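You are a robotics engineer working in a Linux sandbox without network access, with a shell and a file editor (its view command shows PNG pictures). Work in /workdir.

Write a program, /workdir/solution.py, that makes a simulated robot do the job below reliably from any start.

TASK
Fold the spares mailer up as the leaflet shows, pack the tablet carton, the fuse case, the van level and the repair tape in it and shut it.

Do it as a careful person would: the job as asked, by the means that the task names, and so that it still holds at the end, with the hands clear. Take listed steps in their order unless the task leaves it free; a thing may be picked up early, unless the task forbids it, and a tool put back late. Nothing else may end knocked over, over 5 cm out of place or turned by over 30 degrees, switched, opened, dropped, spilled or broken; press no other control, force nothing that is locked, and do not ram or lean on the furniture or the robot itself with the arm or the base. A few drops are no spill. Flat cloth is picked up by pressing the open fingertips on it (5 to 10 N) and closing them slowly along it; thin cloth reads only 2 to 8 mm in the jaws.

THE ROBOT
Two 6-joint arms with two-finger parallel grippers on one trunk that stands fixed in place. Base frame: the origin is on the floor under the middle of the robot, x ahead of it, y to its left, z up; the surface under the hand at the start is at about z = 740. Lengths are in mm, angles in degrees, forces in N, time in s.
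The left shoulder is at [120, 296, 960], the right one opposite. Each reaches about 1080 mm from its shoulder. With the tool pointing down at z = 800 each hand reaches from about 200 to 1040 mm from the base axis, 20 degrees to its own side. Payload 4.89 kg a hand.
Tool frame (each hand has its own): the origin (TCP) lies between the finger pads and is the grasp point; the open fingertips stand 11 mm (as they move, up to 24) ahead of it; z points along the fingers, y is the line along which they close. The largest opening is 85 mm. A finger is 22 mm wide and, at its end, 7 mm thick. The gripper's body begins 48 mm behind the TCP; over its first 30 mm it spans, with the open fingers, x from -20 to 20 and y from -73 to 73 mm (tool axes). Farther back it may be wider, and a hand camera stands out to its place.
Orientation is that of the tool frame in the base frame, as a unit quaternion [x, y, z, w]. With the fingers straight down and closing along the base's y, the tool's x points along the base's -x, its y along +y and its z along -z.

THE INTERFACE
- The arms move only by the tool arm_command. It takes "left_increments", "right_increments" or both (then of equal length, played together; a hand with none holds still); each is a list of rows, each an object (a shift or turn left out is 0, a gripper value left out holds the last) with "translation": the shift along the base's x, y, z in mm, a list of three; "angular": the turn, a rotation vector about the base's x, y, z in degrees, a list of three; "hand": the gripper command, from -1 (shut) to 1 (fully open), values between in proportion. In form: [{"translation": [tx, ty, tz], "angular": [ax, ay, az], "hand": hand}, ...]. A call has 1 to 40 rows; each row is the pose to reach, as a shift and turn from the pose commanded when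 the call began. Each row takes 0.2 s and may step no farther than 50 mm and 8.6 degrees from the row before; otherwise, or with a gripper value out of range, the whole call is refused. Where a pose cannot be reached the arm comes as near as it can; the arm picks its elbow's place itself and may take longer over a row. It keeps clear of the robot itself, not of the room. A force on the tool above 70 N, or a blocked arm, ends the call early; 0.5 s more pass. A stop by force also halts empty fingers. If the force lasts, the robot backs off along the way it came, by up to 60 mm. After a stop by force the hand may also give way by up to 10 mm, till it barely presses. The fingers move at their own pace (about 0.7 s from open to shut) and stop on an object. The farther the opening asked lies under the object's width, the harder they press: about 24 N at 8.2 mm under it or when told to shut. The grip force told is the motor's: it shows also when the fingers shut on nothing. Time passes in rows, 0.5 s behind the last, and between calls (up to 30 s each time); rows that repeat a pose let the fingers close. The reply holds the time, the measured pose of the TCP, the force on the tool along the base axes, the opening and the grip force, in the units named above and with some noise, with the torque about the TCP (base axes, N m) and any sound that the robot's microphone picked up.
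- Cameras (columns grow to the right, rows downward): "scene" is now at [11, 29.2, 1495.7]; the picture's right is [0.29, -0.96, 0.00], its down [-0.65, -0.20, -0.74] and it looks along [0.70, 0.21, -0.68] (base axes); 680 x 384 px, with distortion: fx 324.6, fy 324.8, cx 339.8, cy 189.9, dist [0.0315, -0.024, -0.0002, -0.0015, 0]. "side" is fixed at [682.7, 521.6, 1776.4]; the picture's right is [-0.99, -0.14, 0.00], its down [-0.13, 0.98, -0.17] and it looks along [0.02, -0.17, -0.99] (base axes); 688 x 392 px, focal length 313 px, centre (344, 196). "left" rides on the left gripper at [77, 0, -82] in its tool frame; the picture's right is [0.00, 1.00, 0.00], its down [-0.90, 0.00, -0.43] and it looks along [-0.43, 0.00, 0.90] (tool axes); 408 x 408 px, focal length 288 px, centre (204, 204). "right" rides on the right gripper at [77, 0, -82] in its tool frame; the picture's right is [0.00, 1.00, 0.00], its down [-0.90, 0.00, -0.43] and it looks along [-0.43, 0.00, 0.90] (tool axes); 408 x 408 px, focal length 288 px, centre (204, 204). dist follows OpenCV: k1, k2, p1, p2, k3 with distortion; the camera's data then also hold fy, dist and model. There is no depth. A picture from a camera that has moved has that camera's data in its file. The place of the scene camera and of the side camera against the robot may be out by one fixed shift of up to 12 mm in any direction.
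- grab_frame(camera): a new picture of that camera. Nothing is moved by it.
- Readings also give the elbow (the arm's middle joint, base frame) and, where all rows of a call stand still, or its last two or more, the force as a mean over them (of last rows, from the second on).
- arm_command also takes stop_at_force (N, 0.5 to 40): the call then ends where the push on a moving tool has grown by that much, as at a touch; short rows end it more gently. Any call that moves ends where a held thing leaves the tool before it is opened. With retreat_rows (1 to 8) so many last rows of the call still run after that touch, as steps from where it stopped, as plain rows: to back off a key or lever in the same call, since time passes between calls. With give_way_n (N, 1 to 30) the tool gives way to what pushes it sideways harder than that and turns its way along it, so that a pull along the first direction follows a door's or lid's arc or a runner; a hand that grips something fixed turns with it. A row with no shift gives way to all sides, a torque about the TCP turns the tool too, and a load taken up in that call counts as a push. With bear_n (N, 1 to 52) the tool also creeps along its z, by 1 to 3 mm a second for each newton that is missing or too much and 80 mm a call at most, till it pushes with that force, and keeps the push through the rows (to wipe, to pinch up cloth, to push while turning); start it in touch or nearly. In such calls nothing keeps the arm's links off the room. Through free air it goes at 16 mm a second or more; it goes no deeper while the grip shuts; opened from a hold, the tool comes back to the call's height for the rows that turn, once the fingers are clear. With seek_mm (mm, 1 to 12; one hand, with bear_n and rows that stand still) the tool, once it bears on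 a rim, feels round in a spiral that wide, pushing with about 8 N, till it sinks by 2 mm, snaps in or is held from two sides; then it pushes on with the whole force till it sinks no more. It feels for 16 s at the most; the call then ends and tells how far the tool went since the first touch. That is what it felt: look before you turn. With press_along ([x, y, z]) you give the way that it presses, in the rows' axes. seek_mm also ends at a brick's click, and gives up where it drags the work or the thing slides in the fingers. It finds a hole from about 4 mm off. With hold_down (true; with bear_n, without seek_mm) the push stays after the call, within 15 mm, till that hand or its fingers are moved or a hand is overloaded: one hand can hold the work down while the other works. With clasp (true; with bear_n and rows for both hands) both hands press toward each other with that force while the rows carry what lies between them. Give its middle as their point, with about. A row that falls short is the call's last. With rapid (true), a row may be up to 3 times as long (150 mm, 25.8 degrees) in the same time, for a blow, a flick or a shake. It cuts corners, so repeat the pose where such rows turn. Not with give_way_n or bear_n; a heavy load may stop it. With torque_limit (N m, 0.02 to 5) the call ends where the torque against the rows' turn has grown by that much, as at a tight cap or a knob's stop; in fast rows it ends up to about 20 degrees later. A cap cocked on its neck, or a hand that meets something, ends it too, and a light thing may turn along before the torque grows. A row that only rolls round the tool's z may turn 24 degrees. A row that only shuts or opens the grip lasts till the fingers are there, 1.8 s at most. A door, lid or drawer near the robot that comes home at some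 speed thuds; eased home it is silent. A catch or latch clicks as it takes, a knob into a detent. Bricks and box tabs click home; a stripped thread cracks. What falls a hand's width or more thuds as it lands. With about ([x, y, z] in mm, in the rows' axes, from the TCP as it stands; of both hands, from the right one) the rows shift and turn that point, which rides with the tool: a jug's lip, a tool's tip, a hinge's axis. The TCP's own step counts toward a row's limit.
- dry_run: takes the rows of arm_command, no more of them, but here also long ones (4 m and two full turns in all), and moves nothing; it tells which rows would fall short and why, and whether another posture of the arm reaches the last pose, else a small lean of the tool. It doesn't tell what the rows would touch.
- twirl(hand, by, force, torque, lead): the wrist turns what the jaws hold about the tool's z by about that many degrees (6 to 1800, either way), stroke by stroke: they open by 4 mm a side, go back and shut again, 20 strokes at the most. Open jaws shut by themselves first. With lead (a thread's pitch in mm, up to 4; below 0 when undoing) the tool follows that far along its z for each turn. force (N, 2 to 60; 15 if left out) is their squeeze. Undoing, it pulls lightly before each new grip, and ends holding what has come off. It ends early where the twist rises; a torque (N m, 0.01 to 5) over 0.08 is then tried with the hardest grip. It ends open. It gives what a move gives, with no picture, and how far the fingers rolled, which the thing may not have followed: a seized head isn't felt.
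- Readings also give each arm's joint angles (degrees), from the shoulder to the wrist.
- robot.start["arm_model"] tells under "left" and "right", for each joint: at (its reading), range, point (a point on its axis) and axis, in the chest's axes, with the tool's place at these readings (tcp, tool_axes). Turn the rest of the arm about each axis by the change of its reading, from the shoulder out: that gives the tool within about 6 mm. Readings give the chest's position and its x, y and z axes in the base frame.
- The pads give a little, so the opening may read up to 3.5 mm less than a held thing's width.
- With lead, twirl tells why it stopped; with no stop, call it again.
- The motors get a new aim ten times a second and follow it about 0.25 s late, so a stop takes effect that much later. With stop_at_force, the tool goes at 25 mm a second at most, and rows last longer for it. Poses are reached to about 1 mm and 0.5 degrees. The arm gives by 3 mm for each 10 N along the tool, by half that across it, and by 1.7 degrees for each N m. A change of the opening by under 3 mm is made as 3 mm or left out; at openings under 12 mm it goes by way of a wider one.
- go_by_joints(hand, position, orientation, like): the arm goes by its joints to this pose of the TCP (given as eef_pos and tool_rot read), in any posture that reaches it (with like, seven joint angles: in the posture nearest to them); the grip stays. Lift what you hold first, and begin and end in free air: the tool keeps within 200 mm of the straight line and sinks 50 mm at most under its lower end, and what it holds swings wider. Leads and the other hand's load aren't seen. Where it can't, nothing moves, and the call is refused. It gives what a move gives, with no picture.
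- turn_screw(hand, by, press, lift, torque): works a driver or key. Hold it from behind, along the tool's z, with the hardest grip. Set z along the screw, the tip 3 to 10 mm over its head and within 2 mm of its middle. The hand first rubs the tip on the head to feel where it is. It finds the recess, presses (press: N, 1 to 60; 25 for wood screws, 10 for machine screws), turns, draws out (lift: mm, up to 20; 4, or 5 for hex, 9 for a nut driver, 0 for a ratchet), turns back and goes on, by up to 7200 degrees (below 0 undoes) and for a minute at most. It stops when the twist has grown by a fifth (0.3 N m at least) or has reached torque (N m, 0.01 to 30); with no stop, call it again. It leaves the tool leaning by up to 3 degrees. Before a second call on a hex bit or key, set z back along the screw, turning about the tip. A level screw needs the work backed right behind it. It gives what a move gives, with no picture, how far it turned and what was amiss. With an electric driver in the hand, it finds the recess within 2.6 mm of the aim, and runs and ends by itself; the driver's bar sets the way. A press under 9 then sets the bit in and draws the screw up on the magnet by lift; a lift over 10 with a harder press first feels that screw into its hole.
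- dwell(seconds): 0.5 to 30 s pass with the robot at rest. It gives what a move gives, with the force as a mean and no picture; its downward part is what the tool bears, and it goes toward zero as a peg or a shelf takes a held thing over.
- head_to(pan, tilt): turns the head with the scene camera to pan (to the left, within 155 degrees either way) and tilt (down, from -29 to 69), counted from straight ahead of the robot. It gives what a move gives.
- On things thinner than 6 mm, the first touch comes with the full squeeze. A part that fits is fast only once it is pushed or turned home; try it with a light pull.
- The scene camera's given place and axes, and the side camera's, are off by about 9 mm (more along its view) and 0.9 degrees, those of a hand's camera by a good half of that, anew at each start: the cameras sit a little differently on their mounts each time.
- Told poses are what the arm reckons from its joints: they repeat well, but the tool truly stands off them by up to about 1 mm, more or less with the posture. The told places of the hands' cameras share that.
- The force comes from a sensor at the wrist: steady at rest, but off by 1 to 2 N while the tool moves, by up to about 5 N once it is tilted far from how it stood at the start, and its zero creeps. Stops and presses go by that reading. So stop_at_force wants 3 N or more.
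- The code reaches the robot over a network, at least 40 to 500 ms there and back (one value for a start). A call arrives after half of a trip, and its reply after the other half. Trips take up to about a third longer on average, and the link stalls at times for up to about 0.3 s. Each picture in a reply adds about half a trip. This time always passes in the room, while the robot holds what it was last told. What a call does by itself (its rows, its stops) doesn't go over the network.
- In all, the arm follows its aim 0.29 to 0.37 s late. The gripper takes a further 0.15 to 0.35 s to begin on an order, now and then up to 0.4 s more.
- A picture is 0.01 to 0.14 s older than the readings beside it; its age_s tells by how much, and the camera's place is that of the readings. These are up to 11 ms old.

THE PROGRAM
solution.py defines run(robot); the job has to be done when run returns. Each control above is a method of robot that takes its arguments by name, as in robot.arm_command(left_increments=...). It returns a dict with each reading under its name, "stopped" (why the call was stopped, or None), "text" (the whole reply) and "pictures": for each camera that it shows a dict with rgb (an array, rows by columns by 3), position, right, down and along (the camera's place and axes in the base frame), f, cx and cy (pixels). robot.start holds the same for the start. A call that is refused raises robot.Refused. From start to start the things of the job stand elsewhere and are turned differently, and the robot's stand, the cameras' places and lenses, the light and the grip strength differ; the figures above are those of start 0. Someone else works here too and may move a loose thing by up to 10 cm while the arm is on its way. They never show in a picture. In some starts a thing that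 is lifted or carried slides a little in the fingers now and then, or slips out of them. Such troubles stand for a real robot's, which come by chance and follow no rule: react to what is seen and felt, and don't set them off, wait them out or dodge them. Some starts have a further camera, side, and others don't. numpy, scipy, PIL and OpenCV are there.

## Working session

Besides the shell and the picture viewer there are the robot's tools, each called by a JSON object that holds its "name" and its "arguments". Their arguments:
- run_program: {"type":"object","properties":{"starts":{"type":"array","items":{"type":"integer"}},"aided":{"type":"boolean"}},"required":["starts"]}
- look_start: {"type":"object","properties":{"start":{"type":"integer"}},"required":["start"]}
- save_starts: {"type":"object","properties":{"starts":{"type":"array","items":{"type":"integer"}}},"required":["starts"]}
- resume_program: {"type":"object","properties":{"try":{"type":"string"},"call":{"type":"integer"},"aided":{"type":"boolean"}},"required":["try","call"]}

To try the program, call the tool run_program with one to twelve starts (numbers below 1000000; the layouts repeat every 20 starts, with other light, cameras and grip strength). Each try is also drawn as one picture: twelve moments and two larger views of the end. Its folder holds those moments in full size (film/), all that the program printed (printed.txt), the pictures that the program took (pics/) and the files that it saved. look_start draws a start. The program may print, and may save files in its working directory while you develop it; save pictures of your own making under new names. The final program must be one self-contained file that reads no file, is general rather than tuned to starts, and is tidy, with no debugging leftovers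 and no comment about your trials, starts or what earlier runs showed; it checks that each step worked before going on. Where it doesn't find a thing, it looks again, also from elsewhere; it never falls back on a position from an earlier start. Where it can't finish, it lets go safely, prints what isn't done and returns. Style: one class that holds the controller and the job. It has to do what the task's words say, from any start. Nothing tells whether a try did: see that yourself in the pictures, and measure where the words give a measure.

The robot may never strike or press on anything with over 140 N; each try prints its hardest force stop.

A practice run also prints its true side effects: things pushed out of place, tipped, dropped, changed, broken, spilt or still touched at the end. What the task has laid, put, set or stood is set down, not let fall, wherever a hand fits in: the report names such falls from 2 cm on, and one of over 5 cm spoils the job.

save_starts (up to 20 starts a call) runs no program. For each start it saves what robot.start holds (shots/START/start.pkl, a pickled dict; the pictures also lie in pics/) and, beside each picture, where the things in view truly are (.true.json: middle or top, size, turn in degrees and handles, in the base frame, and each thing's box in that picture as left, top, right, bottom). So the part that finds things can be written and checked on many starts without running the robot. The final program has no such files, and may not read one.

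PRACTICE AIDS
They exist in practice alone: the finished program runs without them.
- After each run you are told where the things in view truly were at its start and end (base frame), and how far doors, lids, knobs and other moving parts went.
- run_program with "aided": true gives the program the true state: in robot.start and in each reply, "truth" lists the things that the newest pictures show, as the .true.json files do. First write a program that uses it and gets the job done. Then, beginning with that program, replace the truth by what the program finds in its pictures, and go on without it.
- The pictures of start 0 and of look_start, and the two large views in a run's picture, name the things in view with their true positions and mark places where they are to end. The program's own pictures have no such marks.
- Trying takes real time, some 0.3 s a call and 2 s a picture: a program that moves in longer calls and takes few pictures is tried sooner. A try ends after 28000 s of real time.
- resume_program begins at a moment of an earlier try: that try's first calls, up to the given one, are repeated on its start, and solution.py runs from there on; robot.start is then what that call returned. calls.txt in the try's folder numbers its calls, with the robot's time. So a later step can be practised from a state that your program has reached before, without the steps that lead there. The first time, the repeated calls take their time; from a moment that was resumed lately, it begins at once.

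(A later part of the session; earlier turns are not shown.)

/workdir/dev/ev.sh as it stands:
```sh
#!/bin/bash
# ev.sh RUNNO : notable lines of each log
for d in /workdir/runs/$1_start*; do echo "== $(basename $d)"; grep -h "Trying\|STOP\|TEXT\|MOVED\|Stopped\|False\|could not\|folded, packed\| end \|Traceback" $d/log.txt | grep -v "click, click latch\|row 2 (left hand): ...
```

{"name": "run_program", "arguments": {"starts": [120,121,125,127,128,131,134,135,136,137,138], "aided": true}}

```text
start 120: the program ran to its end; ended at 794 s after 392 calls; force stops 0; side effects: none; picture: runs/034_start120/film.png
truly, at the start (base frame, mm): spares mailer middle [752.0, 404.0, 741.0], turned -103.0 degrees; tablet carton middle [1111.0, 372.0, 749.0], turned -134.0 degrees; spares mailer inside top [756.0, 403.0, 743.0], turned -103.0 degrees; fuse case middle [925.0, 605.0, 749.0], turned 14.0 degrees; van level middle [775.0, 108.0, 748.0], turned 84.0 degrees; repair tape middle [590.0, 99.0, 749.0], turned 19.0 degrees; spares mailer right inner wall middle [707.0, 217.0, 741.0], turned to 0.0 degrees (shut 90.0, open 0.0); spares mailer front wall middle [669.0, 423.0, 741.0], turned to 0.0 degrees (shut 90.0, open 0.0); spares mailer right wall top middle [715.0, 248.0, 741.0], turned to 0.0 degrees (shut 90.0, open 0.0)
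truly, at the end (base frame, mm): spares mailer middle [483.0, 82.0, 741.0], turned -89.0 degrees; tablet carton middle [487.0, 116.0, 752.0], turned -179.0 degrees; spares mailer inside top [487.0, 82.0, 743.0], turned -89.0 degrees; fuse case middle [493.0, 50.0, 752.0], turned 1.0 degrees; van level middle [491.0, 114.0, 770.0], turned 1.0 degrees; repair tape middle [490.0, 48.0, 770.0], turned -25.0 degrees; spares mailer right wall top middle [484.0, -13.0, 800.0], turned to 80.2 degrees (shut 90.0, open 0.0); spares mailer right front ear middle [453.0, -13.0, 770.0], turned to 89.5 degrees (shut 90.0, open 0.0); spares mailer right outer wall middle [485.0, -16.0, 771.0], turned to 89.6 degrees (shut 90.0, open 0.0); spares mailer right inner wall middle [484.0, -9.0, 772.0], turned to 99.0 degrees (shut 90.0, open 0.0); spares mailer right lid wing middle [485.0, -4.0, 776.0], turned to 93.2 degrees (shut 90.0, open 0.0); spares mailer right back ear middle [515.0, -12.0, 769.0], turned to 89.5 degrees (shut 90.0, open 0.0)
truly, parts that move: spares mailer right inner wall turns from 90 (shut) to 0 (open) degrees: 0 at the start, 0 to 110.5 on the way, 99 at the end; spares mailer front wall turns from 90 (shut) to 0 (open) degrees: 0 at the start, 0 to 139.1 on the way, 89.2 at the end; spares mailer right wall top turns from 90 (shut) to 0 (open) degrees: 0 at the start, 0 to 88.9 on the way, 80.2 at the end; spares mailer left front ear turns from 90 (shut) to 0 (open) degrees: -0 at the start, -6.4 to 161.2 on the way, 89.5 at the end; spares mailer right front ear turns from 90 (shut) to 0 (open) degrees: -0 at the start, -6.4 to 160.2 on the way, 89.5 at the end; spares mailer right outer wall turns from 90 (shut) to 0 (open) degrees: -0 at the start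, -0 to 90.3 on the way, 89.6 at the end; spares mailer right back ear turns from 90 (shut) to 0 (open) degrees: 0 at the start, 0 to 160.7 on the way, 89.5 at the end; spares mailer right lid wing turns from 90 (shut) to 0 (open) degrees: 0 at the start, 0 to 160.5 on the way, 93.2 at the end

start 121: the program ran to its end; ended at 1011 s after 417 calls; force stops 0; side effects: none; picture: runs/034_start121/film.png
truly, at the start (base frame, mm): spares mailer middle [755.0, 407.0, 741.0], turned -130.0 degrees; tablet carton middle [1003.0, 647.0, 749.0], turned 34.0 degrees; spares mailer inside top [758.0, 405.0, 743.0], turned -130.0 degrees; fuse case middle [1089.0, 455.0, 749.0], turned 41.0 degrees; van level middle [657.0, 154.0, 748.0], turned 85.0 degrees; repair tape middle [651.0, 16.0, 749.0], turned -153.0 degrees; spares mailer right front ear middle [613.0, 371.0, 741.0], turned to -0.0 degrees (shut 90.0, open 0.0); spares mailer front wall middle [690.0, 463.0, 741.0], turned to 0.0 degrees (shut 90.0, open 0.0); spares mailer right inner wall middle [631.0, 261.0, 741.0], turned to 0.0 degrees (shut 90.0, open 0.0); spares mailer right outer wall middle [672.0, 310.0, 741.0], turned to -0.0 degrees (shut 90.0, open 0.0); spares mailer left front ear middle [768.0, 553.0, 741.0], turned to -0.0 degrees (shut 90.0, open 0.0); spares mailer right wall top middle [651.0, 286.0, 741.0], turned to 0.0 degrees (shut 90.0, open 0.0); spares mailer right back ear middle [741.0, 262.0, 741.0], turned to 0.0 degrees (shut 90.0, open 0.0); spares mailer right lid wing middle [814.0, 214.0, 741.0], turned to 0.0 degrees (shut 90.0, open 0.0); spares mailer left outer wall middle [837.0, 504.0, 741.0], turned to -0.0 degrees (shut 90.0, open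 0.0); spares mailer back wall middle [820.0, 352.0, 741.0], turned to -0.0 degrees (shut 90.0, open 0.0)
truly, at the end (base frame, mm): spares mailer middle [466.0, 58.0, 741.0], turned -90.0 degrees; tablet carton middle [472.0, 91.0, 752.0], turned 0.0 degrees; spares mailer inside top [470.0, 58.0, 743.0], turned -90.0 degrees; fuse case middle [477.0, 26.0, 752.0], turned 0.0 degrees; van level middle [474.0, 93.0, 770.0], turned -1.0 degrees; repair tape middle [475.0, 27.0, 770.0], turned 164.0 degrees; spares mailer right wall top middle [467.0, -37.0, 800.0], turned to 80.1 degrees (shut 90.0, open 0.0); spares mailer right outer wall middle [467.0, -41.0, 771.0], turned to 89.6 degrees (shut 90.0, open 0.0); spares mailer right front ear middle [435.0, -37.0, 770.0], turned to 89.5 degrees (shut 90.0, open 0.0); spares mailer right inner wall middle [467.0, -34.0, 772.0], turned to 99.0 degrees (shut 90.0, open 0.0); spares mailer right lid wing middle [467.0, -28.0, 776.0], turned to 93.4 degrees (shut 90.0, open 0.0); spares mailer right back ear middle [498.0, -37.0, 769.0], turned to 89.5 degrees (shut 90.0, open 0.0)
truly, parts that move: spares mailer right front ear turns from 90 (shut) to 0 (open) degrees: -0 at the start, -6.7 to 162.4 on the way, 89.5 at the end; spares mailer front wall turns from 90 (shut) to 0 (open) degrees: 0 at the start, 0 to 139.3 on the way, 89.2 at the end; spares mailer right inner wall turns from 90 (shut) to 0 (open) degrees: 0 at the start, 0 to 110.1 on the way, 99 at the end; spares mailer right outer wall turns from 90 (shut) to 0 (open) degrees: -0 at the start, -0 to 90.4 on the way, 89.6 at the end; spares mailer left front ear turns from 90 (shut) to 0 (open) degrees: -0 at the start, -6.7 to 162.9 on the way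, 89.5 at the end; spares mailer right wall top turns from 90 (shut) to 0 (open) degrees: 0 at the start, 0 to 89.7 on the way, 80.1 at the end; spares mailer right back ear turns from 90 (shut) to 0 (open) degrees: 0 at the start, 0 to 161.1 on the way, 89.5 at the end; spares mailer right lid wing turns from 90 (shut) to 0 (open) degrees: 0 at the start, 0 to 159 on the way, 93.4 at the end

start 125: the program ran to its end; ended at 817 s after 416 calls; force stops 0; side effects: none; picture: runs/034_start125/film.png
truly, at the start (base frame, mm): spares mailer middle [722.0, 353.0, 741.0], turned -156.0 degrees; tablet carton middle [1018.0, 423.0, 749.0], turned 132.0 degrees; spares mailer inside top [724.0, 349.0, 743.0], turned -156.0 degrees; fuse case middle [1097.0, 458.0, 749.0], turned 133.0 degrees; van level middle [542.0, 133.0, 748.0], turned -18.0 degrees; repair tape middle [844.0, -36.0, 749.0], turned 134.0 degrees; spares mailer right front ear middle [579.0, 380.0, 741.0], turned to -0.0 degrees (shut 90.0, open 0.0); spares mailer right wall top middle [576.0, 287.0, 741.0], turned to 0.0 degrees (shut 90.0, open 0.0); spares mailer right outer wall middle [606.0, 301.0, 741.0], turned to -0.0 degrees (shut 90.0, open 0.0); spares mailer right inner wall middle [547.0, 274.0, 741.0], turned to 0.0 degrees (shut 90.0, open 0.0); spares mailer front wall middle [687.0, 430.0, 741.0], turned to 0.0 degrees (shut 90.0, open 0.0); spares mailer right lid wing middle [693.0, 153.0, 741.0], turned to 0.0 degrees (shut 90.0, open 0.0); spares mailer right back ear middle [647.0, 227.0, 741.0], turned to 0.0 degrees (shut 90.0, open 0.0); spares mailer left front ear middle [797.0, 478.0, 741.0], turned to -0.0 degrees (shut 90.0, open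 0.0); spares mailer tuck flap middle [824.0, 125.0, 741.0], turned to -0.0 degrees (shut 90.0, open 0.0); spares mailer back wall middle [757.0, 274.0, 741.0], turned to -0.0 degrees (shut 90.0, open 0.0)
truly, at the end (base frame, mm): spares mailer middle [525.0, -2.0, 741.0], turned -91.0 degrees; tablet carton middle [531.0, 31.0, 752.0], turned 180.0 degrees; spares mailer inside top [529.0, -2.0, 743.0], turned -91.0 degrees; fuse case middle [536.0, -34.0, 752.0], turned 180.0 degrees; van level middle [535.0, 30.0, 770.0], turned -1.0 degrees; repair tape middle [534.0, -34.0, 770.0], turned 164.0 degrees; spares mailer right wall top middle [524.0, -97.0, 800.0], turned to 80.4 degrees (shut 90.0, open 0.0); spares mailer right front ear middle [492.0, -97.0, 770.0], turned to 89.5 degrees (shut 90.0, open 0.0); spares mailer right outer wall middle [524.0, -100.0, 771.0], turned to 89.6 degrees (shut 90.0, open 0.0); spares mailer right inner wall middle [524.0, -93.0, 772.0], turned to 98.8 degrees (shut 90.0, open 0.0); spares mailer right lid wing middle [525.0, -88.0, 776.0], turned to 92.8 degrees (shut 90.0, open 0.0); spares mailer right back ear middle [555.0, -97.0, 769.0], turned to 89.5 degrees (shut 90.0, open 0.0); spares mailer lid middle [526.0, -2.0, 797.0], turned to 91.2 degrees (shut 90.0, open 0.0); spares mailer front wall middle [468.0, -1.0, 770.0], turned to 89.2 degrees (shut 90.0, open 0.0); spares mailer tuck flap middle [471.0, -1.0, 769.0], turned to 88.3 degrees (shut 90.0, open 0.0)
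truly, parts that move: spares mailer right front ear turns from 90 (shut) to 0 (open) degrees: -0 at the start, -6.5 to 160.4 on the way, 89.5 at the end; spares mailer right wall top turns from 90 (shut) to 0 (open) degrees: 0 at the start, 0 to 88.7 on the way, 80.4 at the end; spares mailer right outer wall turns from 90 (shut) to 0 (open) degrees: -0 at the start, -0 to 90.4 on the way, 89.6 at the end; spares mailer right inner wall turns from 90 (shut) to 0 (open) degrees: 0 at the start, 0 to 109.7 on the way, 98.8 at the end; spares mailer front wall turns from 90 (shut) to 0 (open) degrees: 0 at the start, 0 to 139.2 on the way, 89.2 at the end; spares mailer right lid wing turns from 90 (shut) to 0 (open) degrees: 0 at the start, 0 to 159.7 on the way, 92.8 at the end; spares mailer right back ear turns from 90 (shut) to 0 (open) degrees: 0 at the start, 0 to 159.6 on the way, 89.5 at the end; spares mailer left front ear turns from 90 (shut) to 0 (open) degrees: -0 at the start, -6.5 to 164.5 on the way, 89.5 at the end

start 127: the program ran to its end; ended at 669 s after 282 calls; force stops 0; side effects: none; picture: runs/034_start127/film.png
truly, at the start (base frame, mm): spares mailer middle [748.0, 360.0, 741.0], turned -116.0 degrees; tablet carton middle [1058.0, 505.0, 749.0], turned 104.0 degrees; spares mailer inside top [751.0, 358.0, 743.0], turned -116.0 degrees; fuse case middle [946.0, 470.0, 749.0], turned 47.0 degrees; van level middle [572.0, 169.0, 748.0], turned 68.0 degrees; repair tape middle [718.0, 73.0, 749.0], turned 24.0 degrees; spares mailer right inner wall middle [664.0, 187.0, 741.0], turned to 0.0 degrees (shut 90.0, open 0.0); spares mailer left front ear middle [725.0, 504.0, 741.0], turned to -0.0 degrees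 (shut 90.0, open 0.0); spares mailer front wall middle [671.0, 397.0, 741.0], turned to 0.0 degrees (shut 90.0, open 0.0); spares mailer right wall top middle [678.0, 216.0, 741.0], turned to 0.0 degrees (shut 90.0, open 0.0); spares mailer right outer wall middle [692.0, 245.0, 741.0], turned to -0.0 degrees (shut 90.0, open 0.0); spares mailer right front ear middle [620.0, 289.0, 741.0], turned to -0.0 degrees (shut 90.0, open 0.0); spares mailer right back ear middle [771.0, 215.0, 741.0], turned to 0.0 degrees (shut 90.0, open 0.0); spares mailer left outer wall middle [804.0, 474.0, 741.0], turned to -0.0 degrees (shut 90.0, open 0.0); spares mailer left wall top middle [818.0, 503.0, 741.0], turned to 0.0 degrees (shut 90.0, open 0.0); spares mailer left inner wall middle [832.0, 532.0, 741.0], turned to 0.0 degrees (shut 90.0, open 0.0)
truly, at the end (base frame, mm): spares mailer middle [502.0, 34.0, 741.0], turned -78.0 degrees; tablet carton middle [682.0, 281.0, 749.0], turned 165.0 degrees; spares mailer inside top [505.0, 35.0, 743.0], turned -78.0 degrees; fuse case middle [681.0, -181.0, 749.0], turned -44.0 degrees; van level middle [792.0, -119.0, 748.0], turned 22.0 degrees; repair tape middle [780.0, -230.0, 749.0], turned 0.0 degrees; spares mailer right lid wing middle [594.0, -57.0, 854.0], turned to 0.3 degrees (shut 90.0, open 0.0); spares mailer right wall top middle [522.0, -59.0, 800.0], turned to 77.7 degrees (shut 90.0, open 0.0); spares mailer right front ear middle [488.0, -67.0, 772.0], turned to 89.5 degrees (shut 90.0, open 0.0); spares mailer right outer wall middle [523.0, -62.0, 771.0], turned to 89.6 degrees (shut 90.0, open 0.0); spares mailer right inner wall middle [521.0, -55.0, 772.0], turned to 101.4 degrees (shut 90.0,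 open 0.0); spares mailer right back ear middle [557.0, -51.0, 772.0], turned to 89.8 degrees (shut 90.0, open 0.0); spares mailer tuck flap middle [581.0, 51.0, 933.0], turned to 0.2 degrees (shut 90.0, open 0.0)
truly, parts that move: spares mailer right inner wall turns from 90 (shut) to 0 (open) degrees: 0 at the start, 0 to 110.4 on the way, 101.4 at the end; spares mailer left front ear turns from 90 (shut) to 0 (open) degrees: -0 at the start, -6.7 to 162.4 on the way, 94.7 at the end; spares mailer front wall turns from 90 (shut) to 0 (open) degrees: 0 at the start, 0 to 139.4 on the way, 83.2 at the end; spares mailer right wall top turns from 90 (shut) to 0 (open) degrees: 0 at the start, 0 to 91.9 on the way, 77.7 at the end; spares mailer right outer wall turns from 90 (shut) to 0 (open) degrees: -0 at the start, -0.1 to 90 on the way, 89.6 at the end; spares mailer right front ear turns from 90 (shut) to 0 (open) degrees: -0 at the start, -6.7 to 159.7 on the way, 89.5 at the end; spares mailer right back ear turns from 90 (shut) to 0 (open) degrees: 0 at the start, 0 to 159.5 on the way, 89.8 at the end; spares mailer left outer wall turns from 90 (shut) to 0 (open) degrees: -0 at the start, -0 to 2.5 on the way, 0.4 at the end

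start 128: the program ran to its end; ended at 854 s after 411 calls; force stops 0; side effects: none; picture: runs/034_start128/film.png
truly, at the start (base frame, mm): spares mailer middle [798.0, 337.0, 741.0], turned -142.0 degrees; tablet carton middle [1061.0, 353.0, 749.0], turned -23.0 degrees; spares mailer inside top [800.0, 333.0, 743.0], turned -142.0 degrees; fuse case middle [1060.0, 580.0, 749.0], turned 15.0 degrees; van level middle [687.0, -17.0, 748.0], turned -139.0 degrees; repair tape middle [698.0, 125.0, 749.0], turned -50.0 degrees; spares mailer right inner wall middle [648.0, 218.0, 741.0], turned to 0.0 degrees (shut 90.0, open 0.0); spares mailer right front ear middle [652.0, 328.0, 741.0], turned to -0.0 degrees (shut 90.0, open 0.0); spares mailer front wall middle [745.0, 403.0, 741.0], turned to 0.0 degrees (shut 90.0, open 0.0); spares mailer right wall top middle [673.0, 237.0, 741.0], turned to 0.0 degrees (shut 90.0, open 0.0); spares mailer right back ear middle [756.0, 196.0, 741.0], turned to 0.0 degrees (shut 90.0, open 0.0); spares mailer right lid wing middle [819.0, 136.0, 741.0], turned to 0.0 degrees (shut 90.0, open 0.0); spares mailer left front ear middle [840.0, 477.0, 741.0], turned to -0.0 degrees (shut 90.0, open 0.0); spares mailer right outer wall middle [698.0, 257.0, 741.0], turned to -0.0 degrees (shut 90.0, open 0.0)
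truly, at the end (base frame, mm): spares mailer middle [498.0, 43.0, 741.0], turned -90.0 degrees; tablet carton middle [503.0, 76.0, 752.0], turned 0.0 degrees; spares mailer inside top [502.0, 43.0, 743.0], turned -90.0 degrees; fuse case middle [506.0, 11.0, 752.0], turned -1.0 degrees; van level middle [508.0, 77.0, 770.0], turned 179.0 degrees; repair tape middle [506.0, 12.0, 770.0], turned -92.0 degrees; spares mailer right wall top middle [497.0, -52.0, 800.0], turned to 79.7 degrees (shut 90.0, open 0.0); spares mailer right front ear middle [465.0, -52.0, 770.0], turned to 89.5 degrees (shut 90.0, open 0.0); spares mailer right outer wall middle [497.0, -55.0, 771.0], turned to 89.6 degrees (shut 90.0, open 0.0); spares mailer right inner wall middle [497.0, -48.0, 772.0], turned to 99.4 degrees (shut 90.0, open 0.0); spares mailer right lid wing middle [498.0, -43.0, 776.0], turned to 91.9 degrees (shut 90.0, open 0.0); spares mailer right back ear middle [528.0, -52.0, 769.0], turned to 89.5 degrees (shut 90.0, open 0.0)
truly, parts that move: spares mailer right inner wall turns from 90 (shut) to 0 (open) degrees: 0 at the start, 0 to 111 on the way, 99.4 at the end; spares mailer right front ear turns from 90 (shut) to 0 (open) degrees: -0 at the start, -7.1 to 161.9 on the way, 89.5 at the end; spares mailer front wall turns from 90 (shut) to 0 (open) degrees: 0 at the start, 0 to 139.7 on the way, 89.2 at the end; spares mailer right wall top turns from 90 (shut) to 0 (open) degrees: 0 at the start, 0 to 92.1 on the way, 79.7 at the end; spares mailer right back ear turns from 90 (shut) to 0 (open) degrees: 0 at the start, 0 to 158.6 on the way, 89.5 at the end; spares mailer right lid wing turns from 90 (shut) to 0 (open) degrees: 0 at the start, 0 to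 157.6 on the way, 91.9 at the end; spares mailer left front ear turns from 90 (shut) to 0 (open) degrees: -0 at the start, -7.1 to 163.4 on the way, 89.5 at the end; spares mailer right outer wall turns from 90 (shut) to 0 (open) degrees: -0 at the start, -0 to 90.4 on the way, 89.6 at the end

start 131: the program ran to its end; ended at 753 s after 307 calls; force stops 0; side effects: none; picture: runs/034_start131/film.png
truly, at the start (base frame, mm): spares mailer middle [743.0, 390.0, 741.0], turned -107.0 degrees; tablet carton middle [960.0, 550.0, 749.0], turned 116.0 degrees; spares mailer inside top [747.0, 389.0, 743.0], turned -107.0 degrees; fuse case middle [1102.0, 439.0, 749.0], turned -43.0 degrees; van level middle [673.0, 100.0, 748.0], turned -49.0 degrees; repair tape middle [510.0, 144.0, 749.0], turned -160.0 degrees; spares mailer right inner wall middle [688.0, 207.0, 741.0], turned to 0.0 degrees (shut 90.0, open 0.0); spares mailer front wall middle [661.0, 415.0, 741.0], turned to 0.0 degrees (shut 90.0, open 0.0); spares mailer right front ear middle [628.0, 300.0, 741.0], turned to -0.0 degrees (shut 90.0, open 0.0); spares mailer right wall top middle [697.0, 237.0, 741.0], turned to 0.0 degrees (shut 90.0, open 0.0); spares mailer left front ear middle [697.0, 529.0, 741.0], turned to -0.0 degrees (shut 90.0, open 0.0); spares mailer right outer wall middle [706.0, 268.0, 741.0], turned to -0.0 degrees (shut 90.0, open 0.0)
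truly, at the end (base frame, mm): spares mailer middle [499.0, 11.0, 741.0], turned -83.0 degrees; tablet carton middle [669.0, 310.0, 749.0], turned 169.0 degrees; spares mailer inside top [503.0, 12.0, 743.0], turned -83.0 degrees; fuse case middle [842.0, 199.0, 749.0], turned -25.0 degrees; van level middle [782.0, -119.0, 748.0], turned 23.0 degrees; repair tape middle [709.0, -210.0, 749.0], turned 166.0 degrees; spares mailer right lid wing middle [569.0, -90.0, 855.0], turned to -1.3 degrees (shut 90.0, open 0.0); spares mailer right wall top middle [510.0, -83.0, 800.0], turned to 78.5 degrees (shut 90.0, open 0.0); spares mailer right front ear middle [478.0, -87.0, 769.0], turned to 89.5 degrees (shut 90.0, open 0.0); spares mailer right outer wall middle [510.0, -86.0, 771.0], turned to 89.6 degrees (shut 90.0, open 0.0); spares mailer right inner wall middle [510.0, -79.0, 772.0], turned to 100.7 degrees (shut 90.0, open 0.0); spares mailer tuck flap middle [551.0, 17.0, 934.0], turned to 0.1 degrees (shut 90.0, open 0.0); spares mailer right back ear middle [544.0, -79.0, 771.0], turned to 89.5 degrees (shut 90.0, open 0.0); spares mailer lid middle [556.0, 18.0, 854.0], turned to 7.9 degrees (shut 90.0, open 0.0); spares mailer front wall middle [443.0, 5.0, 770.0], turned to 89.3 degrees (shut 90.0, open 0.0)
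truly, parts that move: spares mailer right inner wall turns from 90 (shut) to 0 (open) degrees: 0 at the start, 0 to 109.8 on the way, 100.7 at the end; spares mailer front wall turns from 90 (shut) to 0 (open) degrees: 0 at the start, 0 to 139.4 on the way, 89.3 at the end; spares mailer right front ear turns from 90 (shut) to 0 (open) degrees: -0 at the start, -6.7 to 162.3 on the way, 89.5 at the end; spares mailer right wall top turns from 90 (shut) to 0 (open) degrees: 0 at the start, 0 to 87.9 on the way, 78.5 at the end; spares mailer left front ear turns from 90 (shut) to 0 (open) degrees: -0 at the start, -6.7 to 165.3 on the way, 85.8 at the end; spares mailer right outer wall turns from 90 (shut) to 0 (open) degrees: -0 at the start, -0.2 to 90.5 on the way, 89.6 at the end; spares mailer right back ear turns from 90 (shut) to 0 (open) degrees: 0 at the start, 0 to 159.6 on the way, 89.5 at the end; spares mailer right lid wing turns from 90 (shut) to 0 (open) degrees: 0 at the start, -10.6 to 1.1 on the way, -1.3 at the end

start 134: the program ran to its end; ended at 908 s after 426 calls; force stops 0; side effects: none; picture: runs/034_start134/film.png
truly, at the start (base frame, mm): spares mailer middle [834.0, 398.0, 741.0], turned 124.0 degrees; tablet carton middle [951.0, 621.0, 749.0], turned -82.0 degrees; spares mailer inside top [831.0, 396.0, 743.0], turned 124.0 degrees; fuse case middle [1100.0, 469.0, 749.0], turned 57.0 degrees; van level middle [649.0, 77.0, 748.0], turned -46.0 degrees; repair tape middle [755.0, 73.0, 749.0], turned -153.0 degrees; spares mailer right lid wing middle [632.0, 392.0, 741.0], turned to 0.0 degrees (shut 90.0, open 0.0); spares mailer right back ear middle [697.0, 450.0, 741.0], turned to 0.0 degrees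 (shut 90.0, open 0.0); spares mailer right inner wall middle [727.0, 557.0, 741.0], turned to -0.0 degrees (shut 90.0, open 0.0); spares mailer right wall top middle [744.0, 530.0, 741.0], turned to -0.0 degrees (shut 90.0, open 0.0); spares mailer tuck flap middle [628.0, 258.0, 741.0], turned to -0.0 degrees (shut 90.0, open 0.0); spares mailer right outer wall middle [763.0, 504.0, 741.0], turned to -0.0 degrees (shut 90.0, open 0.0); spares mailer lid middle [694.0, 303.0, 741.0], turned to -0.0 degrees (shut 90.0, open 0.0); spares mailer left lid wing middle [754.0, 213.0, 741.0], turned to 0.0 degrees (shut 90.0, open 0.0)
truly, at the end (base frame, mm): spares mailer middle [462.0, 100.0, 741.0], turned -88.0 degrees; tablet carton middle [468.0, 133.0, 752.0], turned -178.0 degrees; spares mailer inside top [466.0, 100.0, 743.0], turned -88.0 degrees; fuse case middle [471.0, 67.0, 752.0], turned -178.0 degrees; van level middle [472.0, 133.0, 770.0], turned 1.0 degrees; repair tape middle [473.0, 68.0, 770.0], turned -154.0 degrees; spares mailer right wall top middle [465.0, 5.0, 800.0], turned to 81.3 degrees (shut 90.0, open 0.0); spares mailer right outer wall middle [465.0, 2.0, 771.0], turned to 89.6 degrees (shut 90.0, open 0.0); spares mailer right front ear middle [433.0, 4.0, 770.0], turned to 89.5 degrees (shut 90.0, open 0.0); spares mailer right inner wall middle [465.0, 9.0, 772.0], turned to 97.9 degrees (shut 90.0, open 0.0); spares mailer right lid wing middle [465.0, 14.0, 776.0], turned to 93.2 degrees (shut 90.0, open 0.0)
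truly, parts that move: spares mailer right lid wing turns from 90 (shut) to 0 (open) degrees: 0 at the start, 0 to 159.9 on the way, 93.2 at the end; spares mailer right back ear turns from 90 (shut) to 0 (open) degrees: 0 at the start, 0 to 158.9 on the way, 89.5 at the end; spares mailer right inner wall turns from 90 (shut) to 0 (open) degrees: -0 at the start, -0 to 109.2 on the way, 97.9 at the end; spares mailer right wall top turns from 90 (shut) to 0 (open) degrees: -0 at the start, -0 to 90 on the way, 81.3 at the end; spares mailer tuck flap turns from 90 (shut) to 0 (open) degrees: -0 at the start, -0 to 109.9 on the way, 88.3 at the end; spares mailer right outer wall turns from 90 (shut) to 0 (open) degrees: -0 at the start, -0.1 to 90.4 on the way, 89.6 at the end; spares mailer lid turns from 90 (shut) to 0 (open) degrees: -0 at the start, -0.7 to 91.2 on the way, 91.2 at the end; spares mailer left lid wing turns from 90 (shut) to 0 (open) degrees: 0 at the start, 0 to 157.5 on the way, 89 at the end

start 135: the program ran to its end; ended at 801 s after 407 calls; force stops 0; side effects: none; picture: runs/034_start135/film.png
truly, at the start (base frame, mm): spares mailer middle [740.0, 383.0, 741.0], turned -131.0 degrees; tablet carton middle [1111.0, 330.0, 749.0], turned -57.0 degrees; spares mailer inside top [743.0, 380.0, 743.0], turned -131.0 degrees; fuse case middle [1078.0, 444.0, 749.0], turned 111.0 degrees; van level middle [540.0, 170.0, 748.0], turned -157.0 degrees; repair tape middle [679.0, 102.0, 749.0], turned 10.0 degrees; spares mailer right inner wall middle [614.0, 239.0, 741.0], turned to 0.0 degrees (shut 90.0, open 0.0); spares mailer front wall middle [676.0, 439.0, 741.0], turned to 0.0 degrees (shut 90.0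, open 0.0); spares mailer right front ear middle [598.0, 348.0, 741.0], turned to -0.0 degrees (shut 90.0, open 0.0); spares mailer right wall top middle [635.0, 263.0, 741.0], turned to 0.0 degrees (shut 90.0, open 0.0); spares mailer right back ear middle [725.0, 237.0, 741.0], turned to 0.0 degrees (shut 90.0, open 0.0); spares mailer right lid wing middle [797.0, 189.0, 741.0], turned to 0.0 degrees (shut 90.0, open 0.0); spares mailer left front ear middle [756.0, 528.0, 741.0], turned to -0.0 degrees (shut 90.0, open 0.0); spares mailer right outer wall middle [656.0, 287.0, 741.0], turned to -0.0 degrees (shut 90.0, open 0.0)
truly, at the end (base frame, mm): spares mailer middle [485.0, 81.0, 741.0], turned -90.0 degrees; tablet carton middle [491.0, 113.0, 752.0], turned 0.0 degrees; spares mailer inside top [489.0, 81.0, 743.0], turned -90.0 degrees; fuse case middle [493.0, 48.0, 752.0], turned -180.0 degrees; van level middle [496.0, 114.0, 770.0], turned 179.0 degrees; repair tape middle [499.0, 48.0, 770.0], turned -26.0 degrees; spares mailer right wall top middle [485.0, -15.0, 800.0], turned to 81.1 degrees (shut 90.0, open 0.0); spares mailer right front ear middle [453.0, -15.0, 769.0], turned to 89.5 degrees (shut 90.0, open 0.0); spares mailer right outer wall middle [485.0, -18.0, 771.0], turned to 89.6 degrees (shut 90.0, open 0.0); spares mailer right inner wall middle [485.0, -11.0, 772.0], turned to 98.1 degrees (shut 90.0, open 0.0); spares mailer right lid wing middle [485.0, -6.0, 776.0], turned to 91.7 degrees (shut 90.0, open 0.0); spares mailer right back ear middle [516.0, -15.0, 769.0], turned to 89.5 degrees (shut 90.0, open 0.0)
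truly, parts that move: spares mailer right inner wall turns from 90 (shut) to 0 (open) degrees: 0 at the start, 0 to 110.2 on the way, 98.1 at the end; spares mailer front wall turns from 90 (shut) to 0 (open) degrees: 0 at the start, 0 to 139.8 on the way, 89.2 at the end; spares mailer right front ear turns from 90 (shut) to 0 (open) degrees: -0 at the start, -7.2 to 163.6 on the way, 89.5 at the end; spares mailer right wall top turns from 90 (shut) to 0 (open) degrees: 0 at the start, 0 to 93.3 on the way, 81.1 at the end; spares mailer right back ear turns from 90 (shut) to 0 (open) degrees: 0 at the start, 0 to 158.7 on the way, 89.5 at the end; spares mailer right lid wing turns from 90 (shut) to 0 (open) degrees: 0 at the start, 0 to 158.2 on the way, 91.7 at the end; spares mailer left front ear turns from 90 (shut) to 0 (open) degrees: -0 at the start, -7.2 to 164.8 on the way, 89.5 at the end; spares mailer right outer wall turns from 90 (shut) to 0 (open) degrees: -0 at the start, -0 to 90.4 on the way, 89.6 at the end

start 136: the program ran to its end; ended at 802 s after 400 calls; force stops 0; side effects: none; picture: runs/034_start136/film.png
truly, at the start (base frame, mm): spares mailer middle [801.0, 374.0, 741.0], turned -124.0 degrees; tablet carton middle [1091.0, 482.0, 749.0], turned 138.0 degrees; spares mailer inside top [804.0, 372.0, 743.0], turned -124.0 degrees; fuse case middle [1001.0, 438.0, 749.0], turned 145.0 degrees; van level middle [554.0, 102.0, 748.0], turned 16.0 degrees; repair tape middle [698.0, 98.0, 749.0], turned -28.0 degrees; spares mailer front wall middle [730.0, 422.0, 741.0], turned to 0.0 degrees (shut 90.0, open 0.0); spares mailer right front ear middle [664.0, 322.0, 741.0], turned to -0.0 degrees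 (shut 90.0, open 0.0); spares mailer left front ear middle [798.0, 521.0, 741.0], turned to -0.0 degrees (shut 90.0, open 0.0); spares mailer right outer wall middle [729.0, 269.0, 741.0], turned to -0.0 degrees (shut 90.0, open 0.0); spares mailer right wall top middle [711.0, 242.0, 741.0], turned to 0.0 degrees (shut 90.0, open 0.0); spares mailer left outer wall middle [872.0, 480.0, 741.0], turned to -0.0 degrees (shut 90.0, open 0.0); spares mailer right inner wall middle [694.0, 215.0, 741.0], turned to 0.0 degrees (shut 90.0, open 0.0); spares mailer left wall top middle [890.0, 507.0, 741.0], turned to 0.0 degrees (shut 90.0, open 0.0); spares mailer left inner wall middle [908.0, 533.0, 741.0], turned to 0.0 degrees (shut 90.0, open 0.0); spares mailer back wall middle [872.0, 326.0, 741.0], turned to -0.0 degrees (shut 90.0, open 0.0)
truly, at the end (base frame, mm): spares mailer middle [485.0, 70.0, 741.0], turned -91.0 degrees; tablet carton middle [490.0, 101.0, 752.0], turned 179.0 degrees; spares mailer inside top [489.0, 69.0, 743.0], turned -91.0 degrees; fuse case middle [492.0, 38.0, 752.0], turned 179.0 degrees; van level middle [494.0, 102.0, 770.0], turned -1.0 degrees; repair tape middle [492.0, 38.0, 770.0], turned -68.0 degrees; spares mailer right wall top middle [484.0, -26.0, 800.0], turned to 80.2 degrees (shut 90.0, open 0.0); spares mailer right front ear middle [452.0, -25.0, 770.0], turned to 89.5 degrees (shut 90.0, open 0.0); spares mailer right outer wall middle [484.0, -29.0, 771.0], turned to 89.6 degrees (shut 90.0, open 0.0); spares mailer right inner wall middle [484.0, -22.0, 772.0], turned to 98.9 degrees (shut 90.0, open 0.0); spares mailer right lid wing middle [485.0, -17.0, 776.0], turned to 90.6 degrees (shut 90.0, open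 0.0); spares mailer right back ear middle [515.0, -26.0, 769.0], turned to 89.5 degrees (shut 90.0, open 0.0)
truly, parts that move: spares mailer front wall turns from 90 (shut) to 0 (open) degrees: 0 at the start, 0 to 139.7 on the way, 89.2 at the end; spares mailer right front ear turns from 90 (shut) to 0 (open) degrees: -0 at the start, -7 to 164.6 on the way, 89.5 at the end; spares mailer left front ear turns from 90 (shut) to 0 (open) degrees: -0 at the start, -7 to 164.3 on the way, 89.5 at the end; spares mailer right outer wall turns from 90 (shut) to 0 (open) degrees: -0 at the start, -0 to 90.4 on the way, 89.6 at the end; spares mailer right wall top turns from 90 (shut) to 0 (open) degrees: 0 at the start, 0 to 90.9 on the way, 80.2 at the end; spares mailer left outer wall turns from 90 (shut) to 0 (open) degrees: -0 at the start, -0 to 90 on the way, 89.6 at the end; spares mailer right inner wall turns from 90 (shut) to 0 (open) degrees: 0 at the start, 0 to 110.6 on the way, 98.9 at the end; spares mailer left wall top turns from 90 (shut) to 0 (open) degrees: 0 at the start, 0 to 98.3 on the way, 81.2 at the end

start 137: the program ran to its end; ended at 820 s after 401 calls; force stops 0; side effects: none; picture: runs/034_start137/film.png
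truly, at the start (base frame, mm): spares mailer middle [769.0, 400.0, 741.0], turned -130.0 degrees; tablet carton middle [1057.0, 529.0, 749.0], turned -178.0 degrees; spares mailer inside top [772.0, 398.0, 743.0], turned -130.0 degrees; fuse case middle [998.0, 443.0, 749.0], turned -21.0 degrees; van level middle [627.0, 31.0, 748.0], turned 151.0 degrees; repair tape middle [529.0, 146.0, 749.0], turned 33.0 degrees; spares mailer right front ear middle [627.0, 363.0, 741.0], turned to -0.0 degrees (shut 90.0, open 0.0); spares mailer right inner wall middle [645.0, 253.0, 741.0], turned to 0.0 degrees (shut 90.0, open 0.0); spares mailer right wall top middle [666.0, 278.0, 741.0], turned to 0.0 degrees (shut 90.0, open 0.0); spares mailer front wall middle [703.0, 455.0, 741.0], turned to 0.0 degrees (shut 90.0, open 0.0); spares mailer right outer wall middle [687.0, 303.0, 741.0], turned to -0.0 degrees (shut 90.0, open 0.0); spares mailer right back ear middle [756.0, 254.0, 741.0], turned to 0.0 degrees (shut 90.0, open 0.0); spares mailer right lid wing middle [829.0, 208.0, 741.0], turned to 0.0 degrees (shut 90.0, open 0.0)
truly, at the end (base frame, mm): spares mailer middle [516.0, 11.0, 741.0], turned -90.0 degrees; tablet carton middle [522.0, 44.0, 752.0], turned 180.0 degrees; spares mailer inside top [520.0, 11.0, 743.0], turned -90.0 degrees; fuse case middle [526.0, -21.0, 752.0], turned -1.0 degrees; van level middle [526.0, 45.0, 770.0], turned 179.0 degrees; repair tape middle [525.0, -20.0, 770.0], turned -17.0 degrees; spares mailer right wall top middle [515.0, -84.0, 800.0], turned to 80.5 degrees (shut 90.0, open 0.0); spares mailer right front ear middle [483.0, -84.0, 770.0], turned to 89.5 degrees (shut 90.0, open 0.0); spares mailer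 right outer wall middle [515.0, -88.0, 771.0], turned to 89.6 degrees (shut 90.0, open 0.0); spares mailer right inner wall middle [515.0, -80.0, 772.0], turned to 98.7 degrees (shut 90.0, open 0.0); spares mailer right lid wing middle [515.0, -75.0, 776.0], turned to 92.5 degrees (shut 90.0, open 0.0); spares mailer right back ear middle [546.0, -84.0, 769.0], turned to 89.5 degrees (shut 90.0, open 0.0); spares mailer lid middle [516.0, 11.0, 797.0], turned to 91.2 degrees (shut 90.0, open 0.0); spares mailer front wall middle [459.0, 11.0, 770.0], turned to 89.2 degrees (shut 90.0, open 0.0)
truly, parts that move: spares mailer right front ear turns from 90 (shut) to 0 (open) degrees: -0 at the start, -6.9 to 161.4 on the way, 89.5 at the end; spares mailer right inner wall turns from 90 (shut) to 0 (open) degrees: 0 at the start, 0 to 109.8 on the way, 98.7 at the end; spares mailer right wall top turns from 90 (shut) to 0 (open) degrees: 0 at the start, 0 to 90.2 on the way, 80.5 at the end; spares mailer front wall turns from 90 (shut) to 0 (open) degrees: 0 at the start, 0 to 139.7 on the way, 89.2 at the end; spares mailer right outer wall turns from 90 (shut) to 0 (open) degrees: -0 at the start, -0 to 90.3 on the way, 89.6 at the end; spares mailer right back ear turns from 90 (shut) to 0 (open) degrees: 0 at the start, 0 to 162.2 on the way, 89.5 at the end; spares mailer right lid wing turns from 90 (shut) to 0 (open) degrees: 0 at the start, 0 to 158.7 on the way, 92.5 at the end; spares mailer back wall turns from 90 (shut) to 0 (open) degrees: -0 at the start, -0 to 91.3 on the way, 91.2 at the end

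start 138: the program ran to its end; ended at 805 s after 410 calls; force stops 0; side effects: none; picture: runs/034_start138/film.png
truly, at the start (base frame, mm): spares mailer middle [741.0, 289.0, 741.0], turned -162.0 degrees; tablet carton middle [1091.0, 542.0, 749.0], turned 160.0 degrees; spares mailer inside top [742.0, 285.0, 743.0], turned -162.0 degrees; fuse case middle [975.0, 464.0, 749.0], turned -152.0 degrees; van level middle [549.0, 110.0, 748.0], turned 58.0 degrees; repair tape middle [659.0, -9.0, 749.0], turned -1.0 degrees; spares mailer right lid wing middle [689.0, 94.0, 741.0], turned to 0.0 degrees (shut 90.0, open 0.0); spares mailer right front ear middle [601.0, 333.0, 741.0], turned to -0.0 degrees (shut 90.0, open 0.0); spares mailer front wall middle [715.0, 370.0, 741.0], turned to 0.0 degrees (shut 90.0, open 0.0); spares mailer right back ear middle [652.0, 172.0, 741.0], turned to 0.0 degrees (shut 90.0, open 0.0); spares mailer right outer wall middle [619.0, 250.0, 741.0], turned to -0.0 degrees (shut 90.0, open 0.0); spares mailer right inner wall middle [558.0, 231.0, 741.0], turned to 0.0 degrees (shut 90.0, open 0.0); spares mailer right wall top middle [589.0, 240.0, 741.0], turned to 0.0 degrees (shut 90.0, open 0.0); spares mailer left front ear middle [830.0, 405.0, 741.0], turned to -0.0 degrees (shut 90.0, open 0.0); spares mailer tuck flap middle [817.0, 51.0, 741.0], turned to -0.0 degrees (shut 90.0, open 0.0); spares mailer lid middle [792.0, 127.0, 741.0], turned to -0.0 degrees (shut 90.0, open 0.0)
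truly, at the end (base frame, mm): spares mailer middle [506.0, 21.0, 741.0], turned -91.0 degrees; tablet carton middle [513.0, 53.0, 752.0], turned 179.0 degrees; spares mailer inside top [510.0, 21.0, 743.0], turned -91.0 degrees; fuse case middle [514.0, -11.0, 752.0], turned 179.0 degrees; van level middle [517.0, 54.0, 770.0], turned -1.0 degrees; repair tape middle [519.0, -11.0, 770.0], turned -37.0 degrees; spares mailer right wall top middle [505.0, -75.0, 800.0], turned to 80.6 degrees (shut 90.0, open 0.0); spares mailer right front ear middle [473.0, -74.0, 770.0], turned to 89.5 degrees (shut 90.0, open 0.0); spares mailer right outer wall middle [505.0, -78.0, 771.0], turned to 89.6 degrees (shut 90.0, open 0.0); spares mailer right inner wall middle [505.0, -71.0, 772.0], turned to 98.6 degrees (shut 90.0, open 0.0); spares mailer right lid wing middle [505.0, -65.0, 776.0], turned to 92.8 degrees (shut 90.0, open 0.0); spares mailer right back ear middle [536.0, -75.0, 769.0], turned to 89.5 degrees (shut 90.0, open 0.0); spares mailer lid middle [507.0, 21.0, 797.0], turned to 91.2 degrees (shut 90.0, open 0.0)
truly, parts that move: spares mailer right lid wing turns from 90 (shut) to 0 (open) degrees: 0 at the start, 0 to 159.9 on the way, 92.8 at the end; spares mailer right front ear turns from 90 (shut) to 0 (open) degrees: -0 at the start, -6.7 to 162.4 on the way, 89.5 at the end; spares mailer front wall turns from 90 (shut) to 0 (open) degrees: 0 at the start, 0 to 139.4 on the way, 89.2 at the end; spares mailer right back ear turns from 90 (shut) to 0 (open) degrees: 0 at the start, 0 to 158.5 on the way, 89.5 at the end; spares mailer right outer wall turns from 90 (shut) to 0 (open) degrees: -0 at the start, -0 to 90.3 on the way, 89.6 at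 the end; spares mailer right inner wall turns from 90 (shut) to 0 (open) degrees: 0 at the start, 0 to 110.3 on the way, 98.6 at the end; spares mailer right wall top turns from 90 (shut) to 0 (open) degrees: 0 at the start, 0 to 89.5 on the way, 80.6 at the end; spares mailer left front ear turns from 90 (shut) to 0 (open) degrees: -0 at the start, -6.7 to 164 on the way, 89.5 at the end
```

```bash
cd /workdir; bash dev/ev.sh 034
```

```text
== 034_start120
   STOP 376 stopped in row 23 (right hand): the held thing left the tool shut_lid/shut
The mailer is folded, packed and shut.
392 t794 end off [-0.1  0. ] -0.6 tilt 0 rw=93  | L [0. 0. 0.] 85.2 R [ 0.  0. -0.] 85.2
== 034_start121
   MOVED 80 van level [48. 38.  0.]
   STOP 81 stopped in row 8 (right hand): the held thing left the tool haul/set_aside
Trying again: the repair tape slipped out.
   STOP 326 stopped in row 1 (right hand): the held thing left the tool pick/stow
The mailer is folded, packed and shut.
417 t1011 end off [ 1.2 -1.1] -1.0 tilt 0 rw=93  | L [0. 1. 1.] 85.2 R [1. 1. 1.] 85.2
== 034_start125
The mailer is folded, packed and shut.
416 t817 end off [ 0.1 -1.7] -1.2 tilt 0 rw=93  | L [0. 1. 0.] 85.2 R [0. 1. 0.] 85.2
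== 034_start127
   STOP 196 stopped in row 11 (right hand): the held thing left the tool latch_side_wall/roll_side_wall
Trying again: the right wall did not latch.
Trying again: the right wall did not latch.
Trying again: the right wall did not latch.
Stopped: the right wall did not latch.  Not done: folding the mailer, packing it, shutting it.
282 t668 end off [-0.4 -2.1] 1.5 tilt 0 rwt=78 rfe=90 row=90 riw=101 rbe=90  | L [-0. -0. -0.] 30.7 R [ 1.  0. -0.] 37.3
== 034_start128
   MOVED 134 tablet carton [ 6. 57.  0.]
   MOVED 135 tablet carton [ 3. 28.  0.]
137 t281 sight tc False [ -6.5 -84. ] -4
   STOP 395 stopped in row 24 (right hand): the held thing left the tool shut_lid/shut
The mailer is folded, packed and shut.
411 t854 end off [1.  1.6] -0.6 tilt 0   | L [-1. -0. -0.] 85.2 R [-0.  0.  0.] 85.2
== 034_start131
Trying again: the left wall did not latch.
   STOP 232 stopped in row 28 (right hand): the held thing left the tool fold_ear/fold_left_side
   STOP 233 stopped in row 1 (right hand): the held thing left the tool fold_ear/fold_left_side
240 t577 track l False 0.08 moved 0 off [24.5  1.7] -1.6 tilt 0 
250 t603 track l False 0.08 moved 0 off [-25.  -9.] 1.6 tilt 1 lw=8
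   STOP 254 stopped in row 30 (right hand): the held thing left the tool fold_ear/fold_left_side
   STOP 255 stopped in row 1 (right hand): the held thing left the tool fold_ear/fold_left_side
Trying again: the left back ear will not stay in.
Trying again: the left wall did not latch.
Stopped: the left wall did not latch.  Not done: folding the mailer, packing it, shutting it.
307 t752 end off [-2.7  0.7] -0.7 tilt 0 lid=8 front=89  | L [1. 1. 0.] 58.8 R [ 0.  0. -0.] 37.6
== 034_start134
   MOVED 89 repair tape [ 17. -11.   0.]
   MOVED 90 repair tape [ 34. -22.   0.]
   STOP 375 stopped in row 39 (left hand): the held thing left the tool crease_wing/fold_wing
   STOP 410 stopped in row 22 (right hand): the held thing left the tool shut_lid/shut
The mailer is folded, packed and shut.
426 t908 end off [0.2 0.9] -0.2 tilt 0 rw=93  | L [ 0. -0.  1.] 85.1 R [0. 0. 0.] 85.1
== 034_start135
135 t257 sight tc False [ 0.1 -1.1] 0
142 t266 sight tc False [ 0.1 -0.8] 0
The mailer is folded, packed and shut.
407 t801 end off [-0.2  0.3] -0.7 tilt 0   | L [ 0. -1.  0.] 85.3 R [-0.  1.  0.] 85.3
== 034_start136
The mailer is folded, packed and shut.
400 t802 end off [0.1 1.4] -1.0 tilt 0   | L [1. 0. 0.] 85.1 R [ 0.  1. -0.] 85.1
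== 034_start137
   STOP 385 stopped in row 26 (right hand): the held thing left the tool shut_lid/shut
The mailer is folded, packed and shut.
401 t820 end off [ 1.  -0.9] -0.6 tilt 0   | L [ 0. -0.  0.] 85.0 R [0. 1. 0.] 85.0
== 034_start138
   STOP 359 stopped in row 39 (left hand): the held thing left the tool crease_wing/fold_wing
   STOP 394 stopped in row 21 (right hand): the held thing left the tool shut_lid/shut
The mailer is folded, packed and shut.
410 t805 end off [ 0.9 -0.4] -0.6 tilt 0 rw=93  | L [-0.  0.  0.] 85.3 R [-0. -0. -0.] 85.3
```

```bash
cd /workdir; grep -n "" runs/034_start127/log.txt | sed -n '/^[0-9]*:1[6-9][0-9] t/,$p' | cut -c1-190 | head -50; echo; sed -n 255,276p src/e_fold.py
```

```text
37:161 t355 track r True 0.32 moved 1 off [-2.9  0. ] 0.2 tilt 0 rfe=93 front=83
38:163 t363 pinch['right', 'front wall']   | L [-0. -0. -0.] 66.3 R [0. 0. 0.] 2.6
39:166 t368 track l True 0.22 moved 4 off [0.7 1.1] 0.5 tilt 0 rfe=93
40:169 t380 wait[4] off [1.8 0.2] 0.5 tilt 0 lfe=162 rfe=93  | L [2. 1. 0.] 0.0 R [-1. -1.  1.] 2.6
41:173 t387 track l True 0.22 moved 2 off [-1.   0.7] 0.5 tilt 0 rfe=93 lfe=95
42:      crease left front ear 96.0 true 95.1
43:176 t399 pinch['left', 'back wall']   | L [1. 0. 1.] 2.6 R [-0.  1. -0.] 2.6
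44:184 t416 track r True 0.26 moved 3 off [-2.5 -0.8] -0.3 tilt 0 front=83
45:187 t429 wait[4] off [-3.5 -0.8] -0.3 tilt 0 rbe=160 rfe=93  | L [2. 1. 2.] 3.3 R [-1. -0.  0.] 0.0
46:191 t436 track r True 0.24 moved 1 off [-2.  -0.4] -0.4 tilt 0 front=83
47:      crease right back ear 94.0 true None
48:   STOP 196 stopped in row 11 (right hand): the held thing left the tool; the commanded pose is now the measured one latch_side_wall/roll_side_wall
49:203 t468 latch_side_wall[1] off [-1.  -1.4] -0.4 tilt 0 rwt=76 riw=104 row=90 rbe=90 rfe=90  | L [ 1. -1.  0.] 3.3 R [-3. -0. 24.] 9.6
50:Trying again: the right wall did not latch.
51:210 t482 track l True 0.16 moved 1 off [ 2.1 -1.8] -2.0 tilt 0 rwt=76 rfe=90 riw=103 row=90 rbe=90 front=83
52:      crease back 86.0 true None
53:212 t491 pinch['left', 'back wall']   | L [0. 0. 2.] 2.6 R [-0.  0. -0.] 38.0
54:216 t497 track r True 0.19 moved 7 off [-3.4 -0.9] 0.7 tilt 0 front=83
55:      crease right back ear 104.0 true None
56:227 t528 latch_side_wall[1] off [-1.4 -1. ] 0.7 tilt 0 rwt=79 riw=102 row=90 rbe=90 rfe=90  | L [ 1. -5.  6.] 3.3 R [-4.  3. 21.] 9.6
57:Trying again: the right wall did not latch.
58:234 t543 track l True 0.16 moved 4 off [ 1.8 -5.5] -3.0 tilt 0 rwt=78 rfe=90 riw=101 row=90 front=83 rbe=90
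59:      crease back 90.0 true None
60:236 t552 pinch['left', 'back wall']   | L [ 1. -1.  2.] 3.3 R [-0. -0.  0.] 37.3
61:240 t558 track r True 0.21 moved 7 off [-2.3 -0. ] 0.5 tilt 0 front=83
62:      crease right back ear 100.0 true None
63:251 t589 latch_side_wall[1] off [-1.3 -0.1] 0.5 tilt 0 rwt=79 riw=101 row=90 rfe=90 rbe=90  | L [ 2. -6.  4.] 3.3 R [-7.  3. 22.] 9.6
64:Trying again: the right wall did not latch.
65:258 t604 track l True 0.17 moved 1 off [ 0.6 -1.1] -0.8 tilt 0 rwt=79 rfe=90 riw=100 row=90 front=83 rbe=90
66:      crease back 84.0 true None
67:260 t613 pinch['left', 'back wall']   | L [ 0. -0.  1.] 3.3 R [ 0.  0. -0.] 37.3
68:264 t619 track r True 0.21 moved 4 off [-2.   0.3] 0.5 tilt 0 front=83
69:      crease right back ear 102.0 true None
70:275 t650 latch_side_wall[1] off [-0.9  1.1] 1.5 tilt 0 rwt=79 riw=102 row=90 rfe=90 rbe=90  | L [ 1. -1.  7.] 2.6 R [-5.  1. 22.] 9.6
71:Stopped: the right wall did not latch.  Not done: folding the mailer, packing it, shutting it.
72:282 t668 end off [-0.4 -2.1] 1.5 tilt 0 rwt=78 rfe=90 row=90 riw=101 rbe=90  | L [-0. -0. -0.] 30.7 R [ 1.  0. -0.] 37.3

        self.angles["front"] = 86.0

    def fold_left_ear(self):
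        self.pinch_front_wall(1, 56.0, 25, 22)
        self.fold_ear(-1, -1)

    def fold_right_side(self):
        if self.angles["back"]:
            self.retake_back_wall()
        else:
            self.raise_back_wall()
        self.fold_ear(1, 1)
        self.roll_side_wall(1)
        self.let_go(-1)

    def fold_left_side(self):
        if not self.pinches("right"):
            self.locate(1)
            self.go("right", self.wall_pose(1, 30.0, 90)._replace(pace=FAST), self.wall_pose(1, 30.0, 20), self.wall_pose(1, SHUT, 20))
            self.pinch("right", "right wall")
        self.fold_ear(-1, 1)
        self.roll_side_wall(-1)
```

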